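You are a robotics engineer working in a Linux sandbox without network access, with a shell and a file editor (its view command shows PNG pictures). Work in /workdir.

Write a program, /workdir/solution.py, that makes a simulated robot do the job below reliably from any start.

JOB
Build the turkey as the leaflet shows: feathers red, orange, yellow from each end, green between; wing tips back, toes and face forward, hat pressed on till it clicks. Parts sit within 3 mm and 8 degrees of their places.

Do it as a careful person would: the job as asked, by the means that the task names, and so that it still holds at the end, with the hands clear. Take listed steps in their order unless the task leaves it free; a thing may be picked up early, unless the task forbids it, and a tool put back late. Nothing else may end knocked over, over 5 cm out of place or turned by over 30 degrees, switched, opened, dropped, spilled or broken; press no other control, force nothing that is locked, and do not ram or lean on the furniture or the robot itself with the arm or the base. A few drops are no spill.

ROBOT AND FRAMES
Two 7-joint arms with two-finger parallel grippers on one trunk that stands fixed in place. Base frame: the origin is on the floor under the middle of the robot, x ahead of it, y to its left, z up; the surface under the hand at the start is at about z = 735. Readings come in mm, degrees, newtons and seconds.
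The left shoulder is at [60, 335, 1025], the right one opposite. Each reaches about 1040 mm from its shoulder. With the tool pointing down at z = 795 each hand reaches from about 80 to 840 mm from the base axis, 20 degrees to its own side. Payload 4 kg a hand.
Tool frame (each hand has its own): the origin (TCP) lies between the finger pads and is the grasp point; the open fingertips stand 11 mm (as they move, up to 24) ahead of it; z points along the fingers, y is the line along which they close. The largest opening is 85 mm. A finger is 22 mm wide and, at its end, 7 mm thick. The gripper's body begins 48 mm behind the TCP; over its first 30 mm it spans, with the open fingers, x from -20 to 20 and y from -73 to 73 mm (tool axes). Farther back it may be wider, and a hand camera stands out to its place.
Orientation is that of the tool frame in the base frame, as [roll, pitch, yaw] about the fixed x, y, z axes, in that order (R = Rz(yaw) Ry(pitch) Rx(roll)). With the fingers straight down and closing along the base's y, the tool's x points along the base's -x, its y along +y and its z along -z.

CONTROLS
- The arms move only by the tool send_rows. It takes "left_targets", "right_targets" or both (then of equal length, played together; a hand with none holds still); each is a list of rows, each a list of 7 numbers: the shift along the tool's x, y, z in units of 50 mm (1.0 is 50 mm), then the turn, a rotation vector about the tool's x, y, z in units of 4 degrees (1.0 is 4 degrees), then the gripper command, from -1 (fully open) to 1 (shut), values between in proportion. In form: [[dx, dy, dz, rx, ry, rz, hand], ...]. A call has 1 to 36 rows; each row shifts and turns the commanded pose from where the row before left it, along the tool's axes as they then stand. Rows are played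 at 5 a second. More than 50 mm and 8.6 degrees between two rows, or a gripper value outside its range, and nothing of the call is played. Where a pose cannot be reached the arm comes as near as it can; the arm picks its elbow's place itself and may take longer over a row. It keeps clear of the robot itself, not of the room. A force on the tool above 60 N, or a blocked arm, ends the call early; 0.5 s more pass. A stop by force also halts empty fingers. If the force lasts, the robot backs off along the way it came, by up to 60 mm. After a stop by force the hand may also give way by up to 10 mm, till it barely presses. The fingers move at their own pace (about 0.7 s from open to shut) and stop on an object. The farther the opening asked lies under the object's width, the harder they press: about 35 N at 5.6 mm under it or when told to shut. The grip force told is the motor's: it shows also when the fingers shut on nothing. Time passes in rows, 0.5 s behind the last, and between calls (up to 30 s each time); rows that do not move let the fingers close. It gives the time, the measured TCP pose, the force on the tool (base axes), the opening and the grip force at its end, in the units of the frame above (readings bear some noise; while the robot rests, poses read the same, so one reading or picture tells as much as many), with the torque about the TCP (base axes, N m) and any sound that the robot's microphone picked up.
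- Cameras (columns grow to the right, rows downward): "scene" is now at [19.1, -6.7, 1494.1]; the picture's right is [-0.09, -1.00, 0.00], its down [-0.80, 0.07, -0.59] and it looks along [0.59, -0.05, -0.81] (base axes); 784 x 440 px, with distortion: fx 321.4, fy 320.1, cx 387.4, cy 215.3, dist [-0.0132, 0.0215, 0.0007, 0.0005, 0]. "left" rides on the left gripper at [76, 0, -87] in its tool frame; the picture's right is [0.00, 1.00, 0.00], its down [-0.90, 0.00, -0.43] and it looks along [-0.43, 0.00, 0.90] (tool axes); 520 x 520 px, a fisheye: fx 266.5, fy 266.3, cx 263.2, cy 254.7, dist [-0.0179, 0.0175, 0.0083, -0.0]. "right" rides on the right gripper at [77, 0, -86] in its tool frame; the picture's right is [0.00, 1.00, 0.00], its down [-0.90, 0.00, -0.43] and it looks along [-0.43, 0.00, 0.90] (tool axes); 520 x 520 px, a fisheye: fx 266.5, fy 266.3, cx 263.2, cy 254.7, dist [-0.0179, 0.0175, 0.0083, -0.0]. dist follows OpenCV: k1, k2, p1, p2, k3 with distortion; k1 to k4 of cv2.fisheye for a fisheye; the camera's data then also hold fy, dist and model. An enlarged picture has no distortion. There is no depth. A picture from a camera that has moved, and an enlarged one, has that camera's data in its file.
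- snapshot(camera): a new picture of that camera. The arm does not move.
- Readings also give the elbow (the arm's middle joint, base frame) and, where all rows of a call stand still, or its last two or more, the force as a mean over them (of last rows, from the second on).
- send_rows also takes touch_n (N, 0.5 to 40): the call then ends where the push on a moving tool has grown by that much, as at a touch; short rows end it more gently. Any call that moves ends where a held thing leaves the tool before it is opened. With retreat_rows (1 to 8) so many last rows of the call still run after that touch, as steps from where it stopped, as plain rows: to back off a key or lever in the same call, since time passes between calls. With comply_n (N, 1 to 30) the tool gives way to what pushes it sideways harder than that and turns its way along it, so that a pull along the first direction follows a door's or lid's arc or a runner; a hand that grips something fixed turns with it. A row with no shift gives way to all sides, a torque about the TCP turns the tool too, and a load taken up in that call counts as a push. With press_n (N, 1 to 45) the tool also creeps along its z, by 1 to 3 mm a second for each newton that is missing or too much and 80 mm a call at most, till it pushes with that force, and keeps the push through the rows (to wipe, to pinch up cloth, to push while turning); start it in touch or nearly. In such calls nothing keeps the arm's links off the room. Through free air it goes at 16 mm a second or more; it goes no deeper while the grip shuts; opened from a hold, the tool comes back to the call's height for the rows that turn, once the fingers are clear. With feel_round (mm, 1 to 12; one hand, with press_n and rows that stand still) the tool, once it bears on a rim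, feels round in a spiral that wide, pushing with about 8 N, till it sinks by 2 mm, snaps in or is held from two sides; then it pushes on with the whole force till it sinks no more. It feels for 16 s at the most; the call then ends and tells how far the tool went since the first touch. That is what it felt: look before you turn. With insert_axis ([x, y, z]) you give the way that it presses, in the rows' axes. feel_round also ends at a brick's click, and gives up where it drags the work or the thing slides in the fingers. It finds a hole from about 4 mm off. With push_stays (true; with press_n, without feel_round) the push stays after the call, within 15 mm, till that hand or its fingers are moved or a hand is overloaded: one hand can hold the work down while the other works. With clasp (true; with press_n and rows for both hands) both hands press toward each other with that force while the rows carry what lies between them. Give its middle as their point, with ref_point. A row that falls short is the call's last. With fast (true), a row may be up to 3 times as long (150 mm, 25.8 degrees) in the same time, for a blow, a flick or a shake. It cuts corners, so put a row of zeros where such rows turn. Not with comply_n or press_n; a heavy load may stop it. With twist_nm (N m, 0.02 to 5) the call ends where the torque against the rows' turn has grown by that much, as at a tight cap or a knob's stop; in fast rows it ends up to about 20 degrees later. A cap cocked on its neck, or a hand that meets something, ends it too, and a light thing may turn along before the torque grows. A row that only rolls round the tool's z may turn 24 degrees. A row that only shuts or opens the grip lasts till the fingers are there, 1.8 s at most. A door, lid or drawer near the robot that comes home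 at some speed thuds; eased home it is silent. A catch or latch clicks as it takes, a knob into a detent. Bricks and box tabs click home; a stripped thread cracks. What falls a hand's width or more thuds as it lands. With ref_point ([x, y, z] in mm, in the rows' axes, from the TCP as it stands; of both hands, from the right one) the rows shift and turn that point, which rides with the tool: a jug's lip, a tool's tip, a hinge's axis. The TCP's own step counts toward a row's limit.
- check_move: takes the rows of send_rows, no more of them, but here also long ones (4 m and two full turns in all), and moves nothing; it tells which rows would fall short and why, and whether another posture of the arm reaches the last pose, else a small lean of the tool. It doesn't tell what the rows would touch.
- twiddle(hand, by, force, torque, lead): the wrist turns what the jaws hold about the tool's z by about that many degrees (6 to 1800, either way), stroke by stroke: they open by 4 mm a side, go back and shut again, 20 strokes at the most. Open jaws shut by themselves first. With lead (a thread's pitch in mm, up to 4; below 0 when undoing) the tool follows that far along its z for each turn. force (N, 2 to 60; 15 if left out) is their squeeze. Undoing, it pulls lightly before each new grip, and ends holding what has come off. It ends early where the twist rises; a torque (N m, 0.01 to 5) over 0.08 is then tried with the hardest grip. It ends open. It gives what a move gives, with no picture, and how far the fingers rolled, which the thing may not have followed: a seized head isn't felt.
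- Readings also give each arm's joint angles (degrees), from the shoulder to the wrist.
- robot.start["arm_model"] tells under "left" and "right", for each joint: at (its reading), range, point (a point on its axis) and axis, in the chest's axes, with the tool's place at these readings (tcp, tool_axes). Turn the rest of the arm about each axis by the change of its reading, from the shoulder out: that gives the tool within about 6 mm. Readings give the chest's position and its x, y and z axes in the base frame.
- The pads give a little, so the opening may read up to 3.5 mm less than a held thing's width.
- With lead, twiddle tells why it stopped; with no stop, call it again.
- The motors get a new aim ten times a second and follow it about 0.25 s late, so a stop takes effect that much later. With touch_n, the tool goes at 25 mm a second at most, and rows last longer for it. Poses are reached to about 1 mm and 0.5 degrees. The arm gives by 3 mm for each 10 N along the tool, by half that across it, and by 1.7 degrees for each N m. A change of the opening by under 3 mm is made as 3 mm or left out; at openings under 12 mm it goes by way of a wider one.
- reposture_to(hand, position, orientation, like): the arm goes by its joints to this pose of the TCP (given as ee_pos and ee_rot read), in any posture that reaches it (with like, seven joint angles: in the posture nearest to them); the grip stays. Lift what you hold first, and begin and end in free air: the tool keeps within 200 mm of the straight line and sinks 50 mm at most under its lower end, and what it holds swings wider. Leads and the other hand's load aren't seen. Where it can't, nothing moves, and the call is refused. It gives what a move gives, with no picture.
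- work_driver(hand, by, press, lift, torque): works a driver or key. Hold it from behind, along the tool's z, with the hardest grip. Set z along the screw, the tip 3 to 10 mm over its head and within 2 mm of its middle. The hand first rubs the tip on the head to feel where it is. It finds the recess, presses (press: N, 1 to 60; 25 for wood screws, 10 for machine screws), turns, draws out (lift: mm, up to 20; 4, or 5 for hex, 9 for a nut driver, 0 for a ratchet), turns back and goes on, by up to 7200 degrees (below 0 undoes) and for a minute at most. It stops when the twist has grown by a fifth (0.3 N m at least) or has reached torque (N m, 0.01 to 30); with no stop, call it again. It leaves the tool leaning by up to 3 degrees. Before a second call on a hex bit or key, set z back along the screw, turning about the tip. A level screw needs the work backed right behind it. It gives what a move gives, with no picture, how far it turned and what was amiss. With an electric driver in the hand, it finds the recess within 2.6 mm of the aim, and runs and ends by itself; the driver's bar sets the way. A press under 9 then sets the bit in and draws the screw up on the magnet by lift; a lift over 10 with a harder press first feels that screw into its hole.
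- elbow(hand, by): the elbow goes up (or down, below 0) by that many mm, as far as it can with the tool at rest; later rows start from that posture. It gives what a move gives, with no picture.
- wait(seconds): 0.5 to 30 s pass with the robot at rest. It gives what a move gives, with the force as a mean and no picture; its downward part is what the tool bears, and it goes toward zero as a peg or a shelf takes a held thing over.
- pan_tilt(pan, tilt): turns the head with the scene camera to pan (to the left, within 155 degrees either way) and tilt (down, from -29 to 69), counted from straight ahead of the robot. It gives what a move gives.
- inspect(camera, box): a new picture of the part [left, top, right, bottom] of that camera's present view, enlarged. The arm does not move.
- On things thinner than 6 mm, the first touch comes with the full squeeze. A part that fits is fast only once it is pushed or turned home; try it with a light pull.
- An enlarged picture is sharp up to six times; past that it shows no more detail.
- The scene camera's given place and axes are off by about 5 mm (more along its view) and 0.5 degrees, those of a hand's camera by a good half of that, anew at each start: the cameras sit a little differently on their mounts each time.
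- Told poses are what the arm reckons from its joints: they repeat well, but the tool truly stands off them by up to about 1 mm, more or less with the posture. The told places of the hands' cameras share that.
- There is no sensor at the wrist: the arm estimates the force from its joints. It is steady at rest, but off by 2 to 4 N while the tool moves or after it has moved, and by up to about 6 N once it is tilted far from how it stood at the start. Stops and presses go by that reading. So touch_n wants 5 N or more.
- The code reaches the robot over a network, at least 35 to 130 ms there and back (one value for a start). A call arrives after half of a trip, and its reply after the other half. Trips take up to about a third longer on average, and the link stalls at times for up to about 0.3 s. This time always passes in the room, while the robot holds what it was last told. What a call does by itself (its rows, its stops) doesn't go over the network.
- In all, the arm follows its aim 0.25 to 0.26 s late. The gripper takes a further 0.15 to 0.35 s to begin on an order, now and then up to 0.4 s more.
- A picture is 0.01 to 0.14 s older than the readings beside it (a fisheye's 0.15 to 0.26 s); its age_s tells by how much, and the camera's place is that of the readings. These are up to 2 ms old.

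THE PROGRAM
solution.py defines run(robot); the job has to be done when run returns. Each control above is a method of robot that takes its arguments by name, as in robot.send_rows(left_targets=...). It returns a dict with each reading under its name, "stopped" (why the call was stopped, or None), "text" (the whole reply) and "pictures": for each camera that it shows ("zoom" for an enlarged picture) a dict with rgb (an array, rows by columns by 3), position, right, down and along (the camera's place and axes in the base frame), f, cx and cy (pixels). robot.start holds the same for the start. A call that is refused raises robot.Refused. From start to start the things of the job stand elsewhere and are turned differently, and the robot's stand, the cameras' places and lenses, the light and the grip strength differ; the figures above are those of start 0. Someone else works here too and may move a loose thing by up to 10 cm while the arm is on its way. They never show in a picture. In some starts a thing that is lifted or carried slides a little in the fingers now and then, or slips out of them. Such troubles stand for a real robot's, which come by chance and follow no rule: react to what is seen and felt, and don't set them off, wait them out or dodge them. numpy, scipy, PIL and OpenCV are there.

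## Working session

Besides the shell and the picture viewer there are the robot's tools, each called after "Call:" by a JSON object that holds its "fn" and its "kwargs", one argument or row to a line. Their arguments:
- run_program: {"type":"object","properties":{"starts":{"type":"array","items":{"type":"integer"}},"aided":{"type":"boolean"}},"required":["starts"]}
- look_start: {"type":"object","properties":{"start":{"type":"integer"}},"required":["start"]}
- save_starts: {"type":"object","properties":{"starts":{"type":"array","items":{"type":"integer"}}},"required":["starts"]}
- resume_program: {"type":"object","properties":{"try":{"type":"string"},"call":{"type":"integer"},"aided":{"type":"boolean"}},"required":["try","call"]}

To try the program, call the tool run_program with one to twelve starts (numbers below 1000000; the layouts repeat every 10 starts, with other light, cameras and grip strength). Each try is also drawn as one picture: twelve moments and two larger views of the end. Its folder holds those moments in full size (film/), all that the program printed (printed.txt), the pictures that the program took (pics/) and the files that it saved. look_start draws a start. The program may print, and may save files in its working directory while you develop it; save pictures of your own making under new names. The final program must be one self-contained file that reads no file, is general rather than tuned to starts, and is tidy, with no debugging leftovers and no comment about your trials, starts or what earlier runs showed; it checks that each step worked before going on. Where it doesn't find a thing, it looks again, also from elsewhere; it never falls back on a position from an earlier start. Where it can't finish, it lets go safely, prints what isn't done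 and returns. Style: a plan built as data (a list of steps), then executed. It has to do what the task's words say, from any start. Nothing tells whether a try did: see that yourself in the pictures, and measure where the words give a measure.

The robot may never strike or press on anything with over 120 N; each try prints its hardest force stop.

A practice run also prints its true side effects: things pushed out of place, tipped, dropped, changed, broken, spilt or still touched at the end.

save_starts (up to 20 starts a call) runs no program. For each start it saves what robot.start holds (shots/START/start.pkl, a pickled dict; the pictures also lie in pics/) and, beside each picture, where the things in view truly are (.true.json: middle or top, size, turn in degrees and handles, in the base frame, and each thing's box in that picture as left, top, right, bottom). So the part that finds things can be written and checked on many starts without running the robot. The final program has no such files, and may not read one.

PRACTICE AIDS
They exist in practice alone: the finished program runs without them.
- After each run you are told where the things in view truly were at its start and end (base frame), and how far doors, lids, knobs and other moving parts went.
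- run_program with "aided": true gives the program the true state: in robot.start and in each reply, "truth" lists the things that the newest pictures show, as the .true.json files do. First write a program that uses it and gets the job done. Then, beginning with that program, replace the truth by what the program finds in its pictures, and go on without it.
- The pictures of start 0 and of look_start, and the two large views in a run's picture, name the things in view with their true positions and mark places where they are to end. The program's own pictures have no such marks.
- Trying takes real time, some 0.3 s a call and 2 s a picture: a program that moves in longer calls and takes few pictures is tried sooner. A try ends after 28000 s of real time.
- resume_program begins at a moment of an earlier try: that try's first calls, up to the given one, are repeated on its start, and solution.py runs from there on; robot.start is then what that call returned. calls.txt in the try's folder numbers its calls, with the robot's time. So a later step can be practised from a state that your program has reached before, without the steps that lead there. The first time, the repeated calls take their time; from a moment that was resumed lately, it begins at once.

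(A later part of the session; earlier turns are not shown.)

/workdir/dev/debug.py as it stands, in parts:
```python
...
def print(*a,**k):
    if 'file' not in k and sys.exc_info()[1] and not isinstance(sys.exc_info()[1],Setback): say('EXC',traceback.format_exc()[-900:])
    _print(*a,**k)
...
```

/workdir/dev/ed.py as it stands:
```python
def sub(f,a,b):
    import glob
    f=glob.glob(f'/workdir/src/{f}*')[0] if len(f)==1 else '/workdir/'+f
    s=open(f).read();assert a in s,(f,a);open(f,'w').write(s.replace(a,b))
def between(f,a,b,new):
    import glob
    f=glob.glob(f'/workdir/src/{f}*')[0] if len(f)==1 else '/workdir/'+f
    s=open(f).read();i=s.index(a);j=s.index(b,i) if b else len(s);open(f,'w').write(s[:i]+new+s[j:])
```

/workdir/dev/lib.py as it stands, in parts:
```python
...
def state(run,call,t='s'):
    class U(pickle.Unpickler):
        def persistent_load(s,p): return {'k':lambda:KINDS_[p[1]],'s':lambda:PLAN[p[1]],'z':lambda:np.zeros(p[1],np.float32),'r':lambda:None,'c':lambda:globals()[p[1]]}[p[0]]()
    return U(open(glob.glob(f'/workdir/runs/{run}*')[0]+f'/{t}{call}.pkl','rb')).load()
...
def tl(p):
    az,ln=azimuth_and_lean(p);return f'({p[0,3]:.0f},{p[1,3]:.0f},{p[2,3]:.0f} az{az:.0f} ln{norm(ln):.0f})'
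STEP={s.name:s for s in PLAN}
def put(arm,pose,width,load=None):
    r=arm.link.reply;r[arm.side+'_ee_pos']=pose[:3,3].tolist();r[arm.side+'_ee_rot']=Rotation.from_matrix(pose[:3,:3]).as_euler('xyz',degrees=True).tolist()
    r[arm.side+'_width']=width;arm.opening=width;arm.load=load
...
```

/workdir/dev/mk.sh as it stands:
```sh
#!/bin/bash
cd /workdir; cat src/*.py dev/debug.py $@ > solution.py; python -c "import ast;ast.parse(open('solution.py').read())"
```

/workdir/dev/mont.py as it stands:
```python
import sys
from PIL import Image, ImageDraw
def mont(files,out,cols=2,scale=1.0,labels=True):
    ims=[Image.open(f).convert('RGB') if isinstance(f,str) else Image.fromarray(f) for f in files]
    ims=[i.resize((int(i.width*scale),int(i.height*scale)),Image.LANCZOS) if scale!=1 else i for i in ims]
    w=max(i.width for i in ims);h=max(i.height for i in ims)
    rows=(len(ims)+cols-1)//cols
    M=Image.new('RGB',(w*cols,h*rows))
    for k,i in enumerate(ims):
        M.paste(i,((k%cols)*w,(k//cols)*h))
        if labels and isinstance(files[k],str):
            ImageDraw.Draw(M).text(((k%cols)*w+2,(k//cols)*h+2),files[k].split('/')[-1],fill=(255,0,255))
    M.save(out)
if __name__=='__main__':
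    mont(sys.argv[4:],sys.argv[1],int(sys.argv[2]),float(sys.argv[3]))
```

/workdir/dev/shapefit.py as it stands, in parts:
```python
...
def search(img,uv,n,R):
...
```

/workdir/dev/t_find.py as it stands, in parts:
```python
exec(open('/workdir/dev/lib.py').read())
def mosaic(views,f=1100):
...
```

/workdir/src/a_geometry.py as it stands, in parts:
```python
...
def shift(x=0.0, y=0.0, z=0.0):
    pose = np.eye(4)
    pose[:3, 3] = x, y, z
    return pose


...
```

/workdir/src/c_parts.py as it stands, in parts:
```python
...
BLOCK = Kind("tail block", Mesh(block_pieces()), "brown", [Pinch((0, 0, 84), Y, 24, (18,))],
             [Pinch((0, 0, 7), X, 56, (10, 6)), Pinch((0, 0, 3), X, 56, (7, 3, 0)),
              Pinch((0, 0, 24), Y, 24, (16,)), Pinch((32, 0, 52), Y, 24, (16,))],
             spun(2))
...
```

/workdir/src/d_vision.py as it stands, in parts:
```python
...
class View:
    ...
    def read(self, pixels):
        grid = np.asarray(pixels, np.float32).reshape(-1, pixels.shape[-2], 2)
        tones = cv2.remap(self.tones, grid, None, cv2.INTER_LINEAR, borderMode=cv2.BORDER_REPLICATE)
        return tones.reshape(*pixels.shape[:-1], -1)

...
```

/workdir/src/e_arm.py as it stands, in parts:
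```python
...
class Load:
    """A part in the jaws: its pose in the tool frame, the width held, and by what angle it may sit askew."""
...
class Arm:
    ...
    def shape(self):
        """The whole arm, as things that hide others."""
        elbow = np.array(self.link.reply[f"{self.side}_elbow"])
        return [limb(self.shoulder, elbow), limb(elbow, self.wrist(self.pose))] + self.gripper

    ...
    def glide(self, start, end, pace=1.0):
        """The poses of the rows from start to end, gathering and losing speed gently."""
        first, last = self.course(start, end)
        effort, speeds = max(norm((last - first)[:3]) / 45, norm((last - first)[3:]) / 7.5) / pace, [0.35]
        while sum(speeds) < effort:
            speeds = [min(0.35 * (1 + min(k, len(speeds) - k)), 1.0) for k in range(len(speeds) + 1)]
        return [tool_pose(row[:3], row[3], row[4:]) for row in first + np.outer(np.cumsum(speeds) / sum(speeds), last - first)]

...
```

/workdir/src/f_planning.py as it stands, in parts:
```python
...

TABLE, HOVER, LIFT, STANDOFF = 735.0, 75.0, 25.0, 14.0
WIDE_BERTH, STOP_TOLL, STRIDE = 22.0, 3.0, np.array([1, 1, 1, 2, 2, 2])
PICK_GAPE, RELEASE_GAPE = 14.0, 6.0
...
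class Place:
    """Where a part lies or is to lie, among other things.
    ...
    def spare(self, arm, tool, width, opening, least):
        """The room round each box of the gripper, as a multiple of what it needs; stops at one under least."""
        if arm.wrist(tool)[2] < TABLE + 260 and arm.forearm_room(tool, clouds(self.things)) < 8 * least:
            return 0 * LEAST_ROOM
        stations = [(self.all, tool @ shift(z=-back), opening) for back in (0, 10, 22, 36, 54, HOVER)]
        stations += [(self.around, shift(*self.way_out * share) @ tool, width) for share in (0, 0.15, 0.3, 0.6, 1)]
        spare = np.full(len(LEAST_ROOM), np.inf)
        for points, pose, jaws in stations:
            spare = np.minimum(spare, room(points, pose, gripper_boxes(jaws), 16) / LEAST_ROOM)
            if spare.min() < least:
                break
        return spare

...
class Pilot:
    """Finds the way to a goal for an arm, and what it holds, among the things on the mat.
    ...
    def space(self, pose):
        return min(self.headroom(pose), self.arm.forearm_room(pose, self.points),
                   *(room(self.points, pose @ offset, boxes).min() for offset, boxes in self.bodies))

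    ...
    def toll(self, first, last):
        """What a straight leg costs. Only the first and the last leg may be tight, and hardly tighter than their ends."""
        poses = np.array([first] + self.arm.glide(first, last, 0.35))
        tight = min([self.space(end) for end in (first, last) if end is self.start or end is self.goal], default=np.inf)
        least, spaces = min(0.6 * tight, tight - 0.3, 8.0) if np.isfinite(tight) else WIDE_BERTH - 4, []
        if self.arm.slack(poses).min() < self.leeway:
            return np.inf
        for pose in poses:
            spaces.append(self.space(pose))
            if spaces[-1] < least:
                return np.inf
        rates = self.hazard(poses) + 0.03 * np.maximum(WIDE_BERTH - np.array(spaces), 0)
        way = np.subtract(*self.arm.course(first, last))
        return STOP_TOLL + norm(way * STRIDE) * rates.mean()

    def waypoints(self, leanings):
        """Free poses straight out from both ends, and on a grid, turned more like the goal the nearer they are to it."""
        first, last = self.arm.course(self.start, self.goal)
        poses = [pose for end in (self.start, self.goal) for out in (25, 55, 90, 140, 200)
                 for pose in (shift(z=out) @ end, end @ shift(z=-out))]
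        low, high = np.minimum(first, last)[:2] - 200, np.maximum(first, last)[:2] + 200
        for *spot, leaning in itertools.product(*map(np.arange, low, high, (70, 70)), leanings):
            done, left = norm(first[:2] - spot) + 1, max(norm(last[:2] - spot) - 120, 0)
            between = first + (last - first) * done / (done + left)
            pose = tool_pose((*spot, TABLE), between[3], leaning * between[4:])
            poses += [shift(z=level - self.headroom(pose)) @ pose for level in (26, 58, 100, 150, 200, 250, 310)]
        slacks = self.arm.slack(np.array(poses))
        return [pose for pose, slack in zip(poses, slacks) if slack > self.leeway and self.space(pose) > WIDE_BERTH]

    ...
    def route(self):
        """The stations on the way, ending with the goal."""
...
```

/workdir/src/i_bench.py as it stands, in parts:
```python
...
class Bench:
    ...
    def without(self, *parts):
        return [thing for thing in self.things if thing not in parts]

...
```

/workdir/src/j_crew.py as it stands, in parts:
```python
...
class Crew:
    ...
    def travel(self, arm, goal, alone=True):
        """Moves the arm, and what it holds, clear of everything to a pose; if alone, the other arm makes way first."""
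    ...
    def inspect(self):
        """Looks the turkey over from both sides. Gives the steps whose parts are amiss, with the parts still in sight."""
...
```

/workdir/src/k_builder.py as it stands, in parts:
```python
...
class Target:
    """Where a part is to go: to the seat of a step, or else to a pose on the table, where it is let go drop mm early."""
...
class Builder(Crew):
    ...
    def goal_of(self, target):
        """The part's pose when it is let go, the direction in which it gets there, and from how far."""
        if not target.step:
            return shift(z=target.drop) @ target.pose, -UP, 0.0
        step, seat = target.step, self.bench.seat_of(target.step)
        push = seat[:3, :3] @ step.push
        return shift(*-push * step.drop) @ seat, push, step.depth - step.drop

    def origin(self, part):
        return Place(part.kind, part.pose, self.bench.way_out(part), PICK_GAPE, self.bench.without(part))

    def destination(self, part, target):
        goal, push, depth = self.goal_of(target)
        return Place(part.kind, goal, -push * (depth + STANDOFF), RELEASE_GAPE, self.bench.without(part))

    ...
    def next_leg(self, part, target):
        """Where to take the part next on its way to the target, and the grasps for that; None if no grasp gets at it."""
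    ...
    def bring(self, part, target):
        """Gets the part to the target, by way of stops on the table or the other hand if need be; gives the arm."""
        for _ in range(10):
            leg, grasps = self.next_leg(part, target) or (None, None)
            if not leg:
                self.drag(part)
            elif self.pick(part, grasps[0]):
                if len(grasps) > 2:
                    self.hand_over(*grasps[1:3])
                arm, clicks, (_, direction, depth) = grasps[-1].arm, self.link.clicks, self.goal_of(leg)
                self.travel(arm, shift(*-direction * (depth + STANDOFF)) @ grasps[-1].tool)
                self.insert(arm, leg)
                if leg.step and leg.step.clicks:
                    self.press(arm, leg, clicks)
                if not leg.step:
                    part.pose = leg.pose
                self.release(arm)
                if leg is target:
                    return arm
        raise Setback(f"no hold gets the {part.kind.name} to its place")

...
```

```bash
cd /workdir && dev/mk.sh; for r in 26 29 30 31; do echo "# $r"; grep -E "^CHAOS|SETBACK|examine|DRAG|HANDOVER|TAP|EXC" runs/031_start$r/log.txt | grep -v "on purpose" | sed -E "s/ call [0-9]+ t=.*real=[0-9]+//; s/\['.*', '(.*)', '(.*)', '(.*)'\]/\1>\2>\3/" | cut -c1-130 | head -22; done
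```

```text
# 26
SETBACK the left arm met something travel>travel>move
CHAOS drop at (519,23,862 az-41 ln0)
 examine v 56 foot (528,22,735 h-135) -> (526,24,735 h-134) 0.58
CHAOS drop at (405,-3,819 az-72 ln0)
 examine v 64 bead (364,13,735 h13) -> (363,13,735 h14) 0.55
CHAOS drop at (372,-16,838 az32 ln0)
 examine v 69 bead (374,-15,735 h13) -> (373,-15,735 h8) 0.49
SETBACK the wing slipped out of the fingers move>play>check_hold
 examine v 87 wing (683,-414,735 h79) -> (687,-408,735 h79) 0.52
SETBACK the collar has shifted too far in the fingers bring>insert>line_up
CHAOS drop at (586,-62,827 az-51 ln19)
 examine v 104 head (561,-76,748 h124 t79) -> (561,-73,748 h-54 t80) 0.65
SETBACK the head has shifted too far in the fingers bring>insert>line_up
# 29
CHAOS drop at (400,48,861 az-24 ln0)
 examine v 44 foot (360,98,735 h102) -> (361,98,735 h102) 0.56
CHAOS drop at (592,-1,796 az-61 ln0)
 examine v 52 bead (596,-0,752 h-100 t126) -> (592,-0,736 h16) 0.65
CHAOS drop at (519,180,790 az69 ln0)
 examine v 57 bead (520,181,735 h1) -> (519,180,736 h-8) 0.52
CHAOS drop at (314,-171,842 az60 ln4)
 examine v 85 hat (311,-171,735 h3) -> (312,-171,735 h10) 0.67
# 30
CHAOS drop at (314,-86,790 az-51 ln0)
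 examine v 50 bead (311,-84,735 h2) -> (313,-85,735 h-2) 0.59
CHAOS drop at (321,-16,817 az41 ln0)
 examine v 55 bead (636,311,746 h27 t90) -> None 0.22
 examine v 56 bead (567,312,746 h29 t90) -> None 0.21
 examine v 59 bead (362,13,768 h-103) -> None 0.12
 examine v 61 bead (418,-363,752 h83 t126) -> None 0.01
 examine v 68 bead (376,-301,752 h39 t126) -> None 0.04
 examine v 73 bead (427,-301,746 h97 t90) -> None 0.07
SETBACK the bead slipped out of the fingers move>play>check_hold
 examine v 91 bead (530,-308,746 h158 t90) -> (537,-307,748 h-19 t92) 0.43
 examine v 93 bead (636,311,746 h27 t90) -> None 0.23
 examine v 94 bead (567,312,746 h30 t90) -> None 0.21
 examine v 98 bead (406,-304,746 h135 t90) -> None 0.05
 examine v 101 bead (436,-359,746 h108 t90) -> None 0.03
 examine v 104 bead (427,-301,746 h96 t90) -> None 0.07
 examine v 130 bead (636,311,746 h27 t90) -> None 0.21
 examine v 131 bead (567,312,746 h29 t90) -> None 0.21
 examine v 135 bead (406,-304,746 h135 t90) -> None 0.04
 examine v 138 bead (436,-359,746 h109 t90) -> None 0.03
 examine v 140 bead (377,46,767 h-100) -> None 0.33
 examine v 143 bead (384,-298,746 h152 t90) -> None 0.05
# 31
 examine v 4 collar (824,-202,735 h81) -> None 0.25
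 examine v 5 collar (770,-192,756 h-25 t90) -> None 0.24
 examine v 7 collar (858,-236,756 h159 t90) -> None 0.09
 examine v 8 collar (1013,-349,756 h156 t90) -> None 0.10
 examine v 11 collar (783,-99,756 h-8 t90) -> None 0.20
 examine v 12 collar (882,-242,756 h162 t90) -> None 0.22
 examine v 14 collar (636,216,735 h28) -> (637,215,735 h28) 0.66
CHAOS drop at (363,47,811 az-66 ln0)
 examine v 63 bead (363,50,735 h13) -> (362,49,735 h11) 0.66
CHAOS drop at (370,-30,859 az10 ln0)
 examine v 68 bead (370,-29,757 h1) -> (371,-30,758 h9) 0.49
CHAOS drop at (583,20,800 az-63 ln8)
 examine v 82 wing (577,59,735 h-145) -> (575,59,735 h-144) 0.55
CHAOS drop at (391,70,818 az4 ln0)
 examine v 95 collar (385,76,735 h79) -> (384,75,735 h79) 0.55
```

```bash
cd /workdir && grep -E "^site" runs/031_start26/log.txt; grep -B7 -A4 "met something" runs/031_start26/log.txt | cut -c1-220; grep -B5 "shifted too far" runs/031_start26/log.txt | cut -c1-200; grep -E "^review" runs/031_start26/log.txt | cut -c1-200
```

```text
site (410,-110,735 h-120) ['body', 'bead', 'wing']
  measure v9 part [-0.6  0.2 -0.2  0.  -0.6 -0.3] s=0.75
  push short=-0.4 F=[ 2.5  1.6 -0.9] w=42.1 off=[ 0.2  0.3  0.4  0.1  0.1 -0.1]
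  locate v10 log slice (410,-110,735 h-120) moved [ 0.2 -0.2 -0.4] 0deg s=0.83 r=0.62 
== tail block call 69 t=156 real=107
 leg tail block (707,287,735 h108) -> tail block l c=0.5 w=24 (706,287,825 az108 ln5) (450,-133,834 az60 ln5) cpu=0 call 69
  locate v11 tail block (710,287,735 h108) moved [ 3.7  0.3 -0. ] 1deg s=0.78 r=0.68 
  take off=[-0.3  0.3  0.2  0.  -0.3 -0.2] w=23.9 F=[ 1.4 -0.5  1.4]
SETBACK the left arm met something call 76 t=178 real=120 ['run', 'work', 'do', 'build_in', 'bring', 'travel', 'travel', 'move']
RECOVER call 76 t=178 real=120
  PUT DOWN left call 76 t=178 real=120
    call 79 send_rows stopped=stopped in row 14 (left hand): the force on the tool changed by as much as was asked; the commanded pose now l 
review v 12 [('log slice', '(395,-117,735 h-125)')]
== collar call 520 t=1180 real=985
 leg collar (714,133,735 h129) -> collar l c=0.9 w=43.3 (714,133,759 az54 ln0) (379,-108,865 az-20 ln0) cpu=1 call 520
  locate v93 collar (718,133,735 h129) moved [ 4.3 -0.3  0. ] 0deg s=0.73 r=0.65 
  take off=[ 0.2  0.1 -0.1  0.3  0.3  0. ] w=41.6 F=[-0.3  2.3  1.8]
  measure v94 part [  1.4   0.2   5.6   0.1 -24.    0.4] s=0.52/0.54 log [-0.   0.  -0.3 -0. ] s=0.89/0.87
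SETBACK the collar has shifted too far in the fingers call 531 t=1212 real=1010 ['run', 'run', 'work', 'do', 'build_in', 'bring', 'insert', 'line_up']
--
== head call 601 t=1383 real=1159
 leg head (561,-73,748 h-54 t80) -> (495,-350,735 h90) r c=7.3 w=26 (571,-88,769 az126 ln15) (495,-368,756 az-90 ln65) cpu=2 call 601
  locate v105 head (561,-74,748 h-54 t80) moved [ 0.5 -0.3  0.1] 0deg s=0.67 r=0.54 
  take off=[-0.4  0.1 -0.1 -0.3 -0.1 -0.1] w=26.0 F=[0.2 1.6 1.6]
  measure v106 part [ 1.4 -0.2  1.6  0.2 -5.5  0.1] s=0.57/0.10
SETBACK the head has shifted too far in the fingers call 611 t=1412 real=1188 ['run', 'run', 'work', 'do', 'build_in', 'bring', 'insert', 'line_up']
review v 12 [('log slice', '(395,-117,735 h-125)')]
review v 53 []
review v 61 []
review v 66 []
review v 84 []
review v 95 []
review v 101 []
review v 107 []
```

```bash
cd /workdir && cat > dev/t_dbg.py <<'EOF'
exec(open('/workdir/dev/lib.py').read())
B=state('031_start26',69);b=B.bench;st=STEP['tail block'];part=[t for t in b.loose if t.kind is BLOCK][0]
leg,g=B.next_leg(part,Target(st));a=g[0].arm
put(a,shift(3.7,0,0)@shift(*B.origin(part).way_out)@g[0].tool,g[0].width,Load(part,g[0].grip,g[0].width,0))
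_,d,depth=B.goal_of(leg)
P=Pilot(a,shift(*-d*(depth+STANDOFF))@g[-1].tool,b.without(part),b.mat);R=P.route();print([tl(p) for p in R])
p0=P.start
for r in R:
    print([(tl(p),round(P.space(p))) for p in a.glide(p0,r)]);p0=r
C=state('031_start26',76,'r');print(tl(C.arms[0].pose),C.arms[0].force,C.link.reply['text'][:700])
EOF
python dev/t_dbg.py; sed -n 73,80p runs/031_start26/calls.txt
```

```text
['(600,17,851 az71 ln5)', '(460,-123,883 az60 ln5)', '(450,-133,860 az60 ln5)']
[('(704,274,850 az106 ln5)', 25), ('(693,247,850 az102 ln5)', 25), ('(678,209,850 az97 ln5)', 18), ('(663,171,850 az92 ln5)', 23), ('(647,133,851 az87 ln5)', 25), ('(632,95,851 az82 ln5)', 25), ('(617,57,851 az77 ln5)', 26), ('(606,30,851 az73 ln5)', 26), ('(600,17,851 az71 ln5)', 26)]
[('(591,7,853 az71 ln5)', 28), ('(572,-12,858 az69 ln5)', 30), ('(544,-39,864 az67 ln5)', 27), ('(517,-67,870 az65 ln5)', 23), ('(489,-94,876 az62 ln5)', 30), ('(470,-113,881 az61 ln5)', 30), ('(460,-123,883 az60 ln5)', 30)]
[('(455,-128,872 az60 ln5)', 25), ('(450,-133,860 az60 ln5)', 14)]
(454,-131,873 az60 ln5) [ 3.1  8.1 17.5] time_s: 177.8
left_ee_pos: [453.5, -130.8, 873.3]
left_ee_rot: [-179.3, -4.5, -120.1]
left_contact_force: [3.1, 8.1, 17.5]
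left_mean force: [3.2, 8.14, 17.68]
left_moment: [0.08, 0.21, 0.08]
left_width: 23.9
left_finger_force: 31.4
left_joint angles: [26.5, 56.1, -48.8, 65.9, 37.4, 70.7, 49.0]
left_elbow: [374.1, 182.0, 1263.1]
right_ee_pos: [349.5, -629.7, 1040.4]
right_ee_rot: [179.9, 0.4, 70.2]
right_contact_force: [-0.6, -0.9, -0.2]
right_mean force: [-0.57, -0.86, -0.22]
right_moment: [0.13, -0.18, 0.08]
right_width: 18.5
right_finger_force: 0.2
right_joint angles: [-55.6, 16.1, -12.9, 89.1, 4.0, 75.0, 112.3]
right_elbow: [120.9, -428.1, 1428.9]
left joints allow a turn about the tool's
73 168.9 s send_rows
74 170.2 s send_rows
75 172.1 s send_rows
76 177.8 s send_rows
77 182.1 s send_rows
78 183.5 s send_rows
79 186.7 s send_rows
80 188.1 s send_rows
```

```bash
cd /workdir && cat > solution.py <<'EOF'
import cv2,numpy as np
def run(robot):
    a=robot.inspect(camera="scene",box=[330,160,480,290])["pictures"]["zoom"]["rgb"]
    b=robot.snapshot(camera="left")["pictures"]["left"]["rgb"]
    cv2.imwrite('look.png',np.hstack([cv2.resize(a,None,fx=520/a.shape[0],fy=520/a.shape[0]),b])[...,::-1])
EOF
```

```text
(no output)
```

Call:
{"fn": "resume_program", "kwargs": {
  "try": "031_start26",
  "call": 76
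}}

```text
start 26: the program ran to its end; ended at 178 s after 2 calls; force stops 0; side effects: turkey tail is still touched; picture: runs/032_start26/film.png
truly, at the start (base frame, mm): log slice middle [605.0, -3.0, 768.0], turned -89.0 degrees; tail block middle [710.0, 287.0, 789.0], turned -72.0 degrees; tail feather middle [525.0, 206.0, 788.0], turned -108.0 degrees; tail feather middle [571.0, 168.0, 788.0], turned -108.0 degrees; tail feather middle [511.0, 164.0, 788.0], turned -108.0 degrees; tail feather middle [557.0, 126.0, 788.0], turned -108.0 degrees; tail feather middle [598.0, 251.0, 788.0], turned -108.0 degrees; tail feather middle [538.0, 248.0, 788.0], turned -108.0 degrees; tail feather middle [585.0, 209.0, 788.0], turned -108.0 degrees; turkey foot middle [593.0, -143.0, 740.0], turned -25.0 degrees; leg bead middle [364.0, -98.0, 744.0], turned -54.0 degrees; turkey wing middle [508.0, -134.0, 751.0], turned 155.0 degrees; turkey foot middle [471.0, -462.0, 740.0], turned -169.0 degrees; leg bead middle [650.0, -159.0, 744.0], turned 167.0 degrees; turkey wing middle [577.0, -348.0, 751.0], turned -112.0 degrees; turkey body middle [343.0, -206.0, 774.0], turned -44.0 degrees
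truly, at the end (base frame, mm): log slice middle [396.0, -118.0, 768.0], turned -124.0 degrees; tail block middle [456.0, -129.0, 812.0], turned -120.0 degrees; tail feather middle [525.0, 206.0, 788.0], turned -108.0 degrees; tail feather middle [571.0, 168.0, 788.0], turned -108.0 degrees; tail feather middle [511.0, 164.0, 788.0], turned -108.0 degrees; tail feather middle [557.0, 126.0, 788.0], turned -108.0 degrees; tail feather middle [598.0, 251.0, 788.0], turned -108.0 degrees; tail feather middle [538.0, 248.0, 788.0], turned -108.0 degrees; tail feather middle [585.0, 209.0, 788.0], turned -108.0 degrees; turkey foot middle [593.0, -143.0, 740.0], turned -25.0 degrees; leg bead middle [475.0, -299.0, 744.0], turned -99.0 degrees; turkey wing middle [675.0, -424.0, 751.0], turned 155.0 degrees; turkey foot middle [471.0, -462.0, 740.0], turned -169.0 degrees; leg bead middle [650.0, -159.0, 744.0], turned 167.0 degrees; turkey wing middle [577.0, -348.0, 751.0], turned -112.0 degrees; turkey body middle [376.0, 175.0, 774.0], turned -44.0 degrees
```

View /workdir/runs/032_start26/look.png

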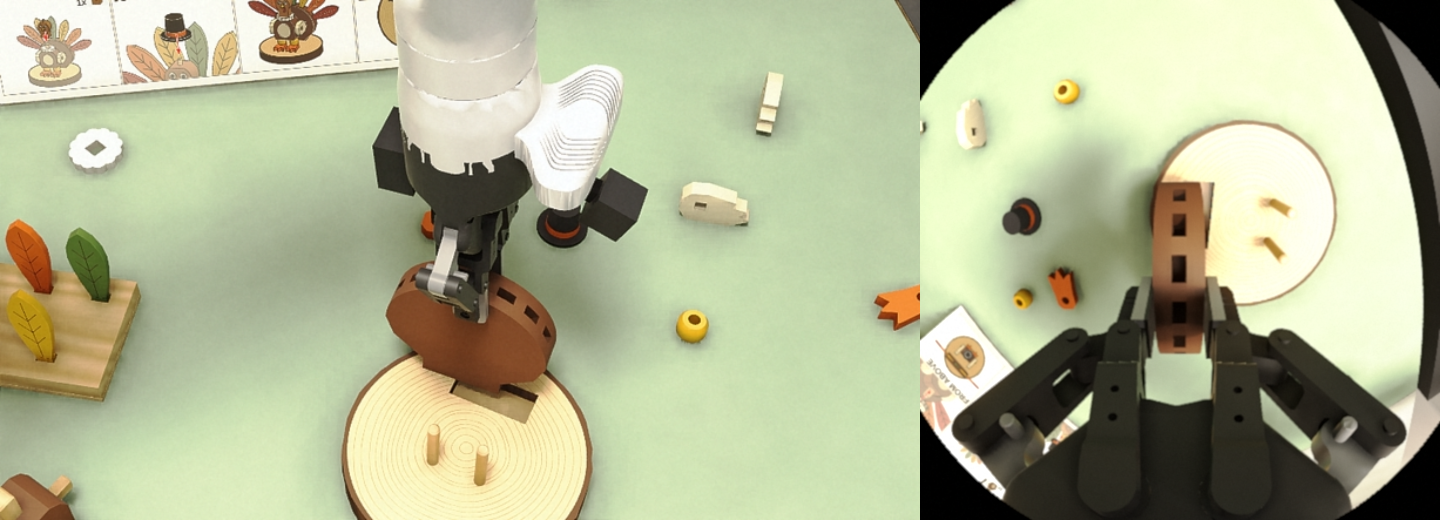

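```bash
cd /workdir && dev/mk.sh; python - <<'EOF'
import re,glob,numpy as np,collections
for f in sorted(glob.glob('/workdir/runs/0[23][0-9]_*/log.txt')):
    L=open(f).read().split('\n')
    for i,l in enumerate(L[2:-2],2):
        if l.startswith('  take') and L[i+1].startswith('  measure') and L[i-1].startswith('  locate'):
            k=re.search(r'locate v\d+ (.*?) \(',L[i-1]).group(1).split()[-1]
            v=np.array([float(x) for x in re.search(r'part \[(.*?)\]',L[i+1]).group(1).split()])
            if np.hypot(v[0],v[2])>5 or abs(v[4])>7: print(f[14:25],k,v[[0,2,4]],'SB' if 'SETB' in L[i+2] else '',end=' | ')
EOF
```

```text
022_start16 body [-1.4  7.9  0.5]  | 022_start16 feather [-2.1  5.3  6. ] SB | 022_start16 feather [10.7  9.1 -2. ]  | 023_start11 feather [3.1 5.  4.9]  | 023_start11 feather [-2.8 26.   1.5]  | 023_start14 wing [  7.4  -1.6 -47.5] SB | 023_start14 slice [ 1.6  0.7 -8.5]  | 023_start15 slice [ 0.7  0.2 -7.1]  | 023_start19 feather [-12.3  26.  -17.7] SB | 024_start10 block [-2.6  4.1  7.3]  | 025_start11 block [ 1.5  6.2 -1.6]  | 025_start11 feather [-9.9  1.1 60.3] SB | 025_start11 feather [-6.2 -1.7 58.6] SB | 025_start11 feather [-0.7 -5.4 54.9] SB | 025_start14 wing [  7.   -0.9 -46.9] SB | 025_start14 slice [ 1.4  0.3 -8. ]  | 025_start14 foot [-5.5 -0.4  6. ]  | 026_start11 wing [-0.1 -0.8  8.2]  | 026_start11 feather [-0.1  5.1  1.1]  | 026_start15 body [-5.2  2.9 -1. ]  | 026_start15 slice [ 0.9  0.6 -7.3]  | 026_start15 wing [-4.9  4.3 -0.4]  | 026_start17 feather [-0.2  7.5  1. ]  | 026_start17 wing [ 5.4 -4.7  1.8] SB | 027_start13 body [ 2.7 10.   1.1]  | 027_start16 bead [-3.2  4.6  0.2]  | 027_start19 feather [ 1.  10.8  1.1]  | 028_start21 wing [ 4.  -9.8 -2.6] SB | 028_start25 body [ 3.9 -3.5  1.6]  | 028_start27 wing [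 4.6 -2.5  0.5] SB | 029_start20 body [  3.  -10.1   1.1] SB | 029_start22 head [ 3.1 -5.4 -0.3]  | 031_start26 block [-0.4  6.8  0.6]  | 031_start26 collar [  1.4   5.6 -24. ] SB | 031_start31 slice [ 1.5  1.3 -8.7]  | 
```

```bash
cd /workdir && cat > /tmp/e.py <<'EOF'
from ed import *
sub('f','''TABLE, HOVER, LIFT, STANDOFF = 735.0, 75.0, 25.0, 14.0
WIDE_BERTH, STOP_TOLL, STRIDE = 22.0,''','''TABLE, HOVER, LIFT, STANDOFF, FIRST_LOOK = 735.0, 75.0, 30.0, 14.0, 31.0
WIDE_BERTH, STOP_TOLL, STRIDE = 29.0,''')
sub('f','for level in (26, 58, 100, 150, 200, 250, 310)','for level in (32, 65, 105, 150, 200, 250, 310)')
sub('f','else WIDE_BERTH - 4, []','else WIDE_BERTH - 3, []')
sub('k','return Place(part.kind, goal, -push * (depth + STANDOFF), RELEASE_GAPE','return Place(part.kind, goal, -push * (depth + FIRST_LOOK), RELEASE_GAPE')
sub('k','self.travel(arm, shift(*-direction * (depth + STANDOFF)) @ grasps[-1].tool)','self.travel(arm, shift(*-direction * (depth + FIRST_LOOK)) @ grasps[-1].tool)')
sub('f','for share in (0, 0.15, 0.3, 0.6, 1)]','for share in (0, 0.1, 0.2, 0.4, 0.7, 1)]')
sub('dev/lib.py','depth+STANDOFF','depth+FIRST_LOOK')
EOF
PYTHONPATH=dev python /tmp/e.py && (timeout 570 python dev/t_lay.py "[0,1,2,3,4]" > /tmp/lay_a.txt 2>&1 & timeout 570 python dev/t_lay.py "[5,6,7,8,9]" > /tmp/lay_b.txt 2>&1; wait; cat /tmp/lay_a.txt /tmp/lay_b.txt); cat src/*.py | awk 'length>120' | wc -l
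```

```text
0 [390.  30.] clear body:r0 loce:r0 tack:l1 fe 1:r3 fe 7:l2 fe 2:l1 fe 6:l1 fe 3:l1 fe 5:l1 fe 4:l0 riot:r0 leot:r1 riad:r1 lead:r4>r1 body:r1 ring:r3 leng:r3 coar:r0 head:r5 haat:r1 45s
1 [430. -90.] clear bead:r0 clear wing:r0 loce:l0 tack:l8 fe 1:l5>l1 fe 7:l2 fe 2:l2 fe 6:l1 fe 3:l1 fe 5:l1 fe 4:l1 riot:r0 leot:r1 riad:r0 lead:r1 body:r1 ring:r3 leng:r1>l3 coar:l0 head:r2 haat:r1 51s
2 [ 470. -110.] clear foot:r1 clear bead:r0 loce:r1 tack:l1 fe 1:r5 fe 7:l2 fe 2:r2 fe 6:l1 fe 3:l2 fe 5:l1 fe 4:l1 riot:r1 leot:r1 riad:r1 lead:r5>r1 body:r1 ring:r3 leng:r5 coar:r0 head:r12>r0 haat:r2 41s
3 [410. -50.] clear wing:r0 loce:l0 tack:l1 fe 1:r7 fe 7:l3 fe 2:l2 fe 6:l1 fe 3:l1 fe 5:l1 fe 4:l0 riot:r1 leot:r7 riad:r0 lead:r6 body:r2 ring:r3 leng:r3 coar:r0 head:r0 haat:r1 43s
4 [ 450. -110.] clear wing:r0 loce:r0 tack:l2 fe 1:r3 fe 7:r3 fe 2:r2 fe 6:l2 fe 3:r1 fe 5:l1 fe 4:l1 riot:r1 leot:r1 riad:r0 lead:r1 body:r1 ring:l4 leng:r3 coar:l0 head:r1 haat:r2 38s
empty [0.41 1.71] [1.71 4.  ] load [0.77 3.83] [1.44 7.  ]
5 [470.  50.] clear body:l0 loce:r1 tack:l5 fe 1:r3 fe 7:l4 fe 2:r2 fe 6:l1 fe 3:l1 fe 5:l1 fe 4:l2 riot:r1 leot:r2 riad:r3 lead:r2 body:l1 ring:r3 leng:r5>r3 coar:r1 head:r0 haat:r1 44s
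6 [ 410. -110.] clear body:l1 clear bead:r0 clear coll:r0 loce:l0 tack:l1 fe 1:l5 fe 7:l2 fe 2:l2 fe 6:l1 fe 3:l1 fe 5:l1 fe 4:l1 riot:r1 leot:r1 riad:r1 lead:r1 body:l1 ring:r3 leng:l3 coar:r0 head:r10 haat:r1 35s
7 [ 450. -110.] clear head:r0 clear bead:l0 loce:r1 tack:l8 fe 1:r4 fe 7:l2 fe 2:r2 fe 6:l1 fe 3:l2 fe 5:l1 fe 4:l1 riot:r0 leot:r2 riad:r0 lead:r2 body:r1 ring:r3 leng:r4>l3 coar:r4 head:r1 haat:r1 36s
8 [ 510. -110.] clear body:r0 clear bead:r0 clear coll:r0 loce:r1 tack:l9 fe 1:r3 fe 7:l3 fe 2:r3 fe 6:l2 fe 3:r2 fe 5:l1 fe 4:l2 riot:r0 leot:r7>r1 riad:r0 lead:r4>l1 body:r1 ring:l10>r3 leng:r3 coar:r0 head:r0 haat:r1 47s
9 [390. -30.] clear body:r0 loce:l0 tack:l1 fe 1:l6 fe 7:l2 fe 2:l2 fe 6:l1 fe 3:l1 fe 5:l1 fe 4:l0 riot:l6 leot:r1 riad:r0 lead:r2 body:l1 ring:r3 leng:r3 coar:r2 head:r0 haat:l1 40s
empty [0.4  1.65] [1.72 4.  ] load [0.7  3.74] [1.46 7.  ]
27
```

```bash
cd /workdir && wc -l src/*.py && awk 'length>120{print FILENAME":"FNR": "length}' src/*.py
```

```text
    90 src/a_geometry.py
   158 src/b_mesh.py
   219 src/c_parts.py
   403 src/d_vision.py
   263 src/e_arm.py
   304 src/f_planning.py
    47 src/g_leaflet.py
   101 src/h_eyes.py
   215 src/i_bench.py
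   238 src/j_crew.py
   449 src/k_builder.py
  2487 total
src/d_vision.py:389: 124
src/d_vision.py:392: 124
src/e_arm.py:168: 126
src/e_arm.py:201: 127
src/f_planning.py:59: 122
src/f_planning.py:85: 122
src/f_planning.py:115: 123
src/f_planning.py:127: 124
src/f_planning.py:244: 122
src/f_planning.py:259: 121
src/f_planning.py:296: 125
src/h_eyes.py:30: 122
src/h_eyes.py:58: 124
src/i_bench.py:111: 122
src/i_bench.py:212: 127
src/j_crew.py:80: 122
src/j_crew.py:204: 121
src/j_crew.py:212: 122
src/k_builder.py:8: 121
src/k_builder.py:83: 121
src/k_builder.py:104: 130
src/k_builder.py:107: 121
src/k_builder.py:216: 124
src/k_builder.py:259: 130
src/k_builder.py:298: 121
src/k_builder.py:333: 134
src/k_builder.py:381: 124
```

```bash
cd /workdir && grep -n '.\{121,\}' src/*.py; python3 -m pyflakes --version; python3 -m pycodestyle --version
```

```text
src/d_vision.py:389:    spots = np.array(list(itertools.product(np.arange(low[0] + 300, high[0], 10), np.arange(low[1], high[1], 15), [table])))
src/d_vision.py:392:        scores = mask.read(mask.project(apply(turn(z=yaw) @ turn(-LEAFLET_LEAN), plane) + spots[:, None]))[..., 0] @ outside
src/e_arm.py:168:        twist, bend = (np.arccos((a * b).sum(-1).clip(-1, 1)) for a, b in ((hinge, np.cross(ahead, aside)), (forearm, along)))
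src/e_arm.py:201:        return [tool_pose(row[:3], row[3], row[4:]) for row in first + np.outer(np.cumsum(speeds) / sum(speeds), last - first)]
src/f_planning.py:59:        self.around = clouds(thing for thing in things if norm(thing.middle - pose[:3, 3]) < 300 + thing.kind.mesh.radius)
src/f_planning.py:85:    """An arm's tool at a pose where the part, at grip in its frame, lies between jaws that shut from opening to width."""
src/f_planning.py:115:            costs = (leans[index] / 35) ** 2 + 2 * np.exp(-slack.clip(0) / 8) + 4 * np.maximum(-tools[:, :3, 0] @ front, 0)
src/f_planning.py:127:        spare = self.place.spare(self.arm, self.tools[hold, option], self.holds.widths[hold], self.opening(hold, option), 1)
src/f_planning.py:244:        """What a straight leg costs. Only the first and the last leg may be tight, and hardly tighter than their ends."""
src/f_planning.py:259:        """Free poses straight out from both ends, and on a grid, turned more like the goal the nearer they are to it."""
src/f_planning.py:296:        if self.toll(self.start, self.goal) < (np.inf if near else STOP_TOLL + 0.04 * norm((self.goal - self.start)[:3, 3])):
src/h_eyes.py:30:        pixels = unit(local[:, :2]) * (angles if self.arm else np.tan(angles))[:, None] * self.plain.f + self.plain.centre
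src/h_eyes.py:58:            feathering = np.outer(*(np.minimum(np.arange(n), np.arange(n)[::-1]).clip(0, 40) for n in tile.tones.shape[:2]))
src/i_bench.py:111:            feathers = [Thing(FEATHERS[colour], feathers[index].pose) for index, colour in zip(np.argsort(hues), colours)]
src/i_bench.py:212:        cost = np.maximum(90 - space, 0) / 10 + np.maximum(reach.max(0) - 600, 0) / 15 + np.maximum(400 - reach.min(0), 0) / 15
src/j_crew.py:80:        """The nearer arm that has a view of the points, and the poses from which it has; lower and farther if need be."""
src/j_crew.py:204:            for _, tool in self.cameras[helper].vantages(focus, points[norm(points - focus) < 24][::4], things, 25, 240):
src/j_crew.py:212:        """Looks the turkey over from both sides. Gives the steps whose parts are amiss, with the parts still in sight."""
src/k_builder.py:8:    """Where a part is to go: to the seat of a step, or else to a pose on the table, where it is let go drop mm early."""
src/k_builder.py:83:        """Where to take the part next on its way to the target, and the grasps for that; None if no grasp gets at it."""
src/k_builder.py:104:            if min(gaps) > min(gaps[0] - 1, 8) and inside_by(self.bench.mat, top + way) > min(inside_by(self.bench.mat, top), 90):
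src/k_builder.py:107:                          for lean in (8, 20, 35, 50) for bearing in range(0, 360, 30) for azimuth in range(0, 360, 30)])
src/k_builder.py:216:        arm.play([self.tool_for(arm, target, short) for short in np.linspace(start, -1, int(start / 2) + 3)[1:]], touch_n=8)
src/k_builder.py:259:        spot, holds = self.bench.free_spot(load.part, [arm]), Holds(inverse(load.grip)[None], np.array([load.width]), np.zeros(1))
src/k_builder.py:298:        """Pushes a part that hangs short of its seat home, with a fingertip on either side of the peg; gives the arm."""
src/k_builder.py:333:                self.bring(part, Target(pose=standing(part.kind, np.eye(4), heading(part.pose), bench.free_spot(part, [arm]), TABLE)))
src/k_builder.py:381:        """Inspects the turkey. Parts that are amiss and can be got at count as not built; gives the names of the others."""
python3.13: No module named pyflakes
python3.13: No module named pycodestyle
```

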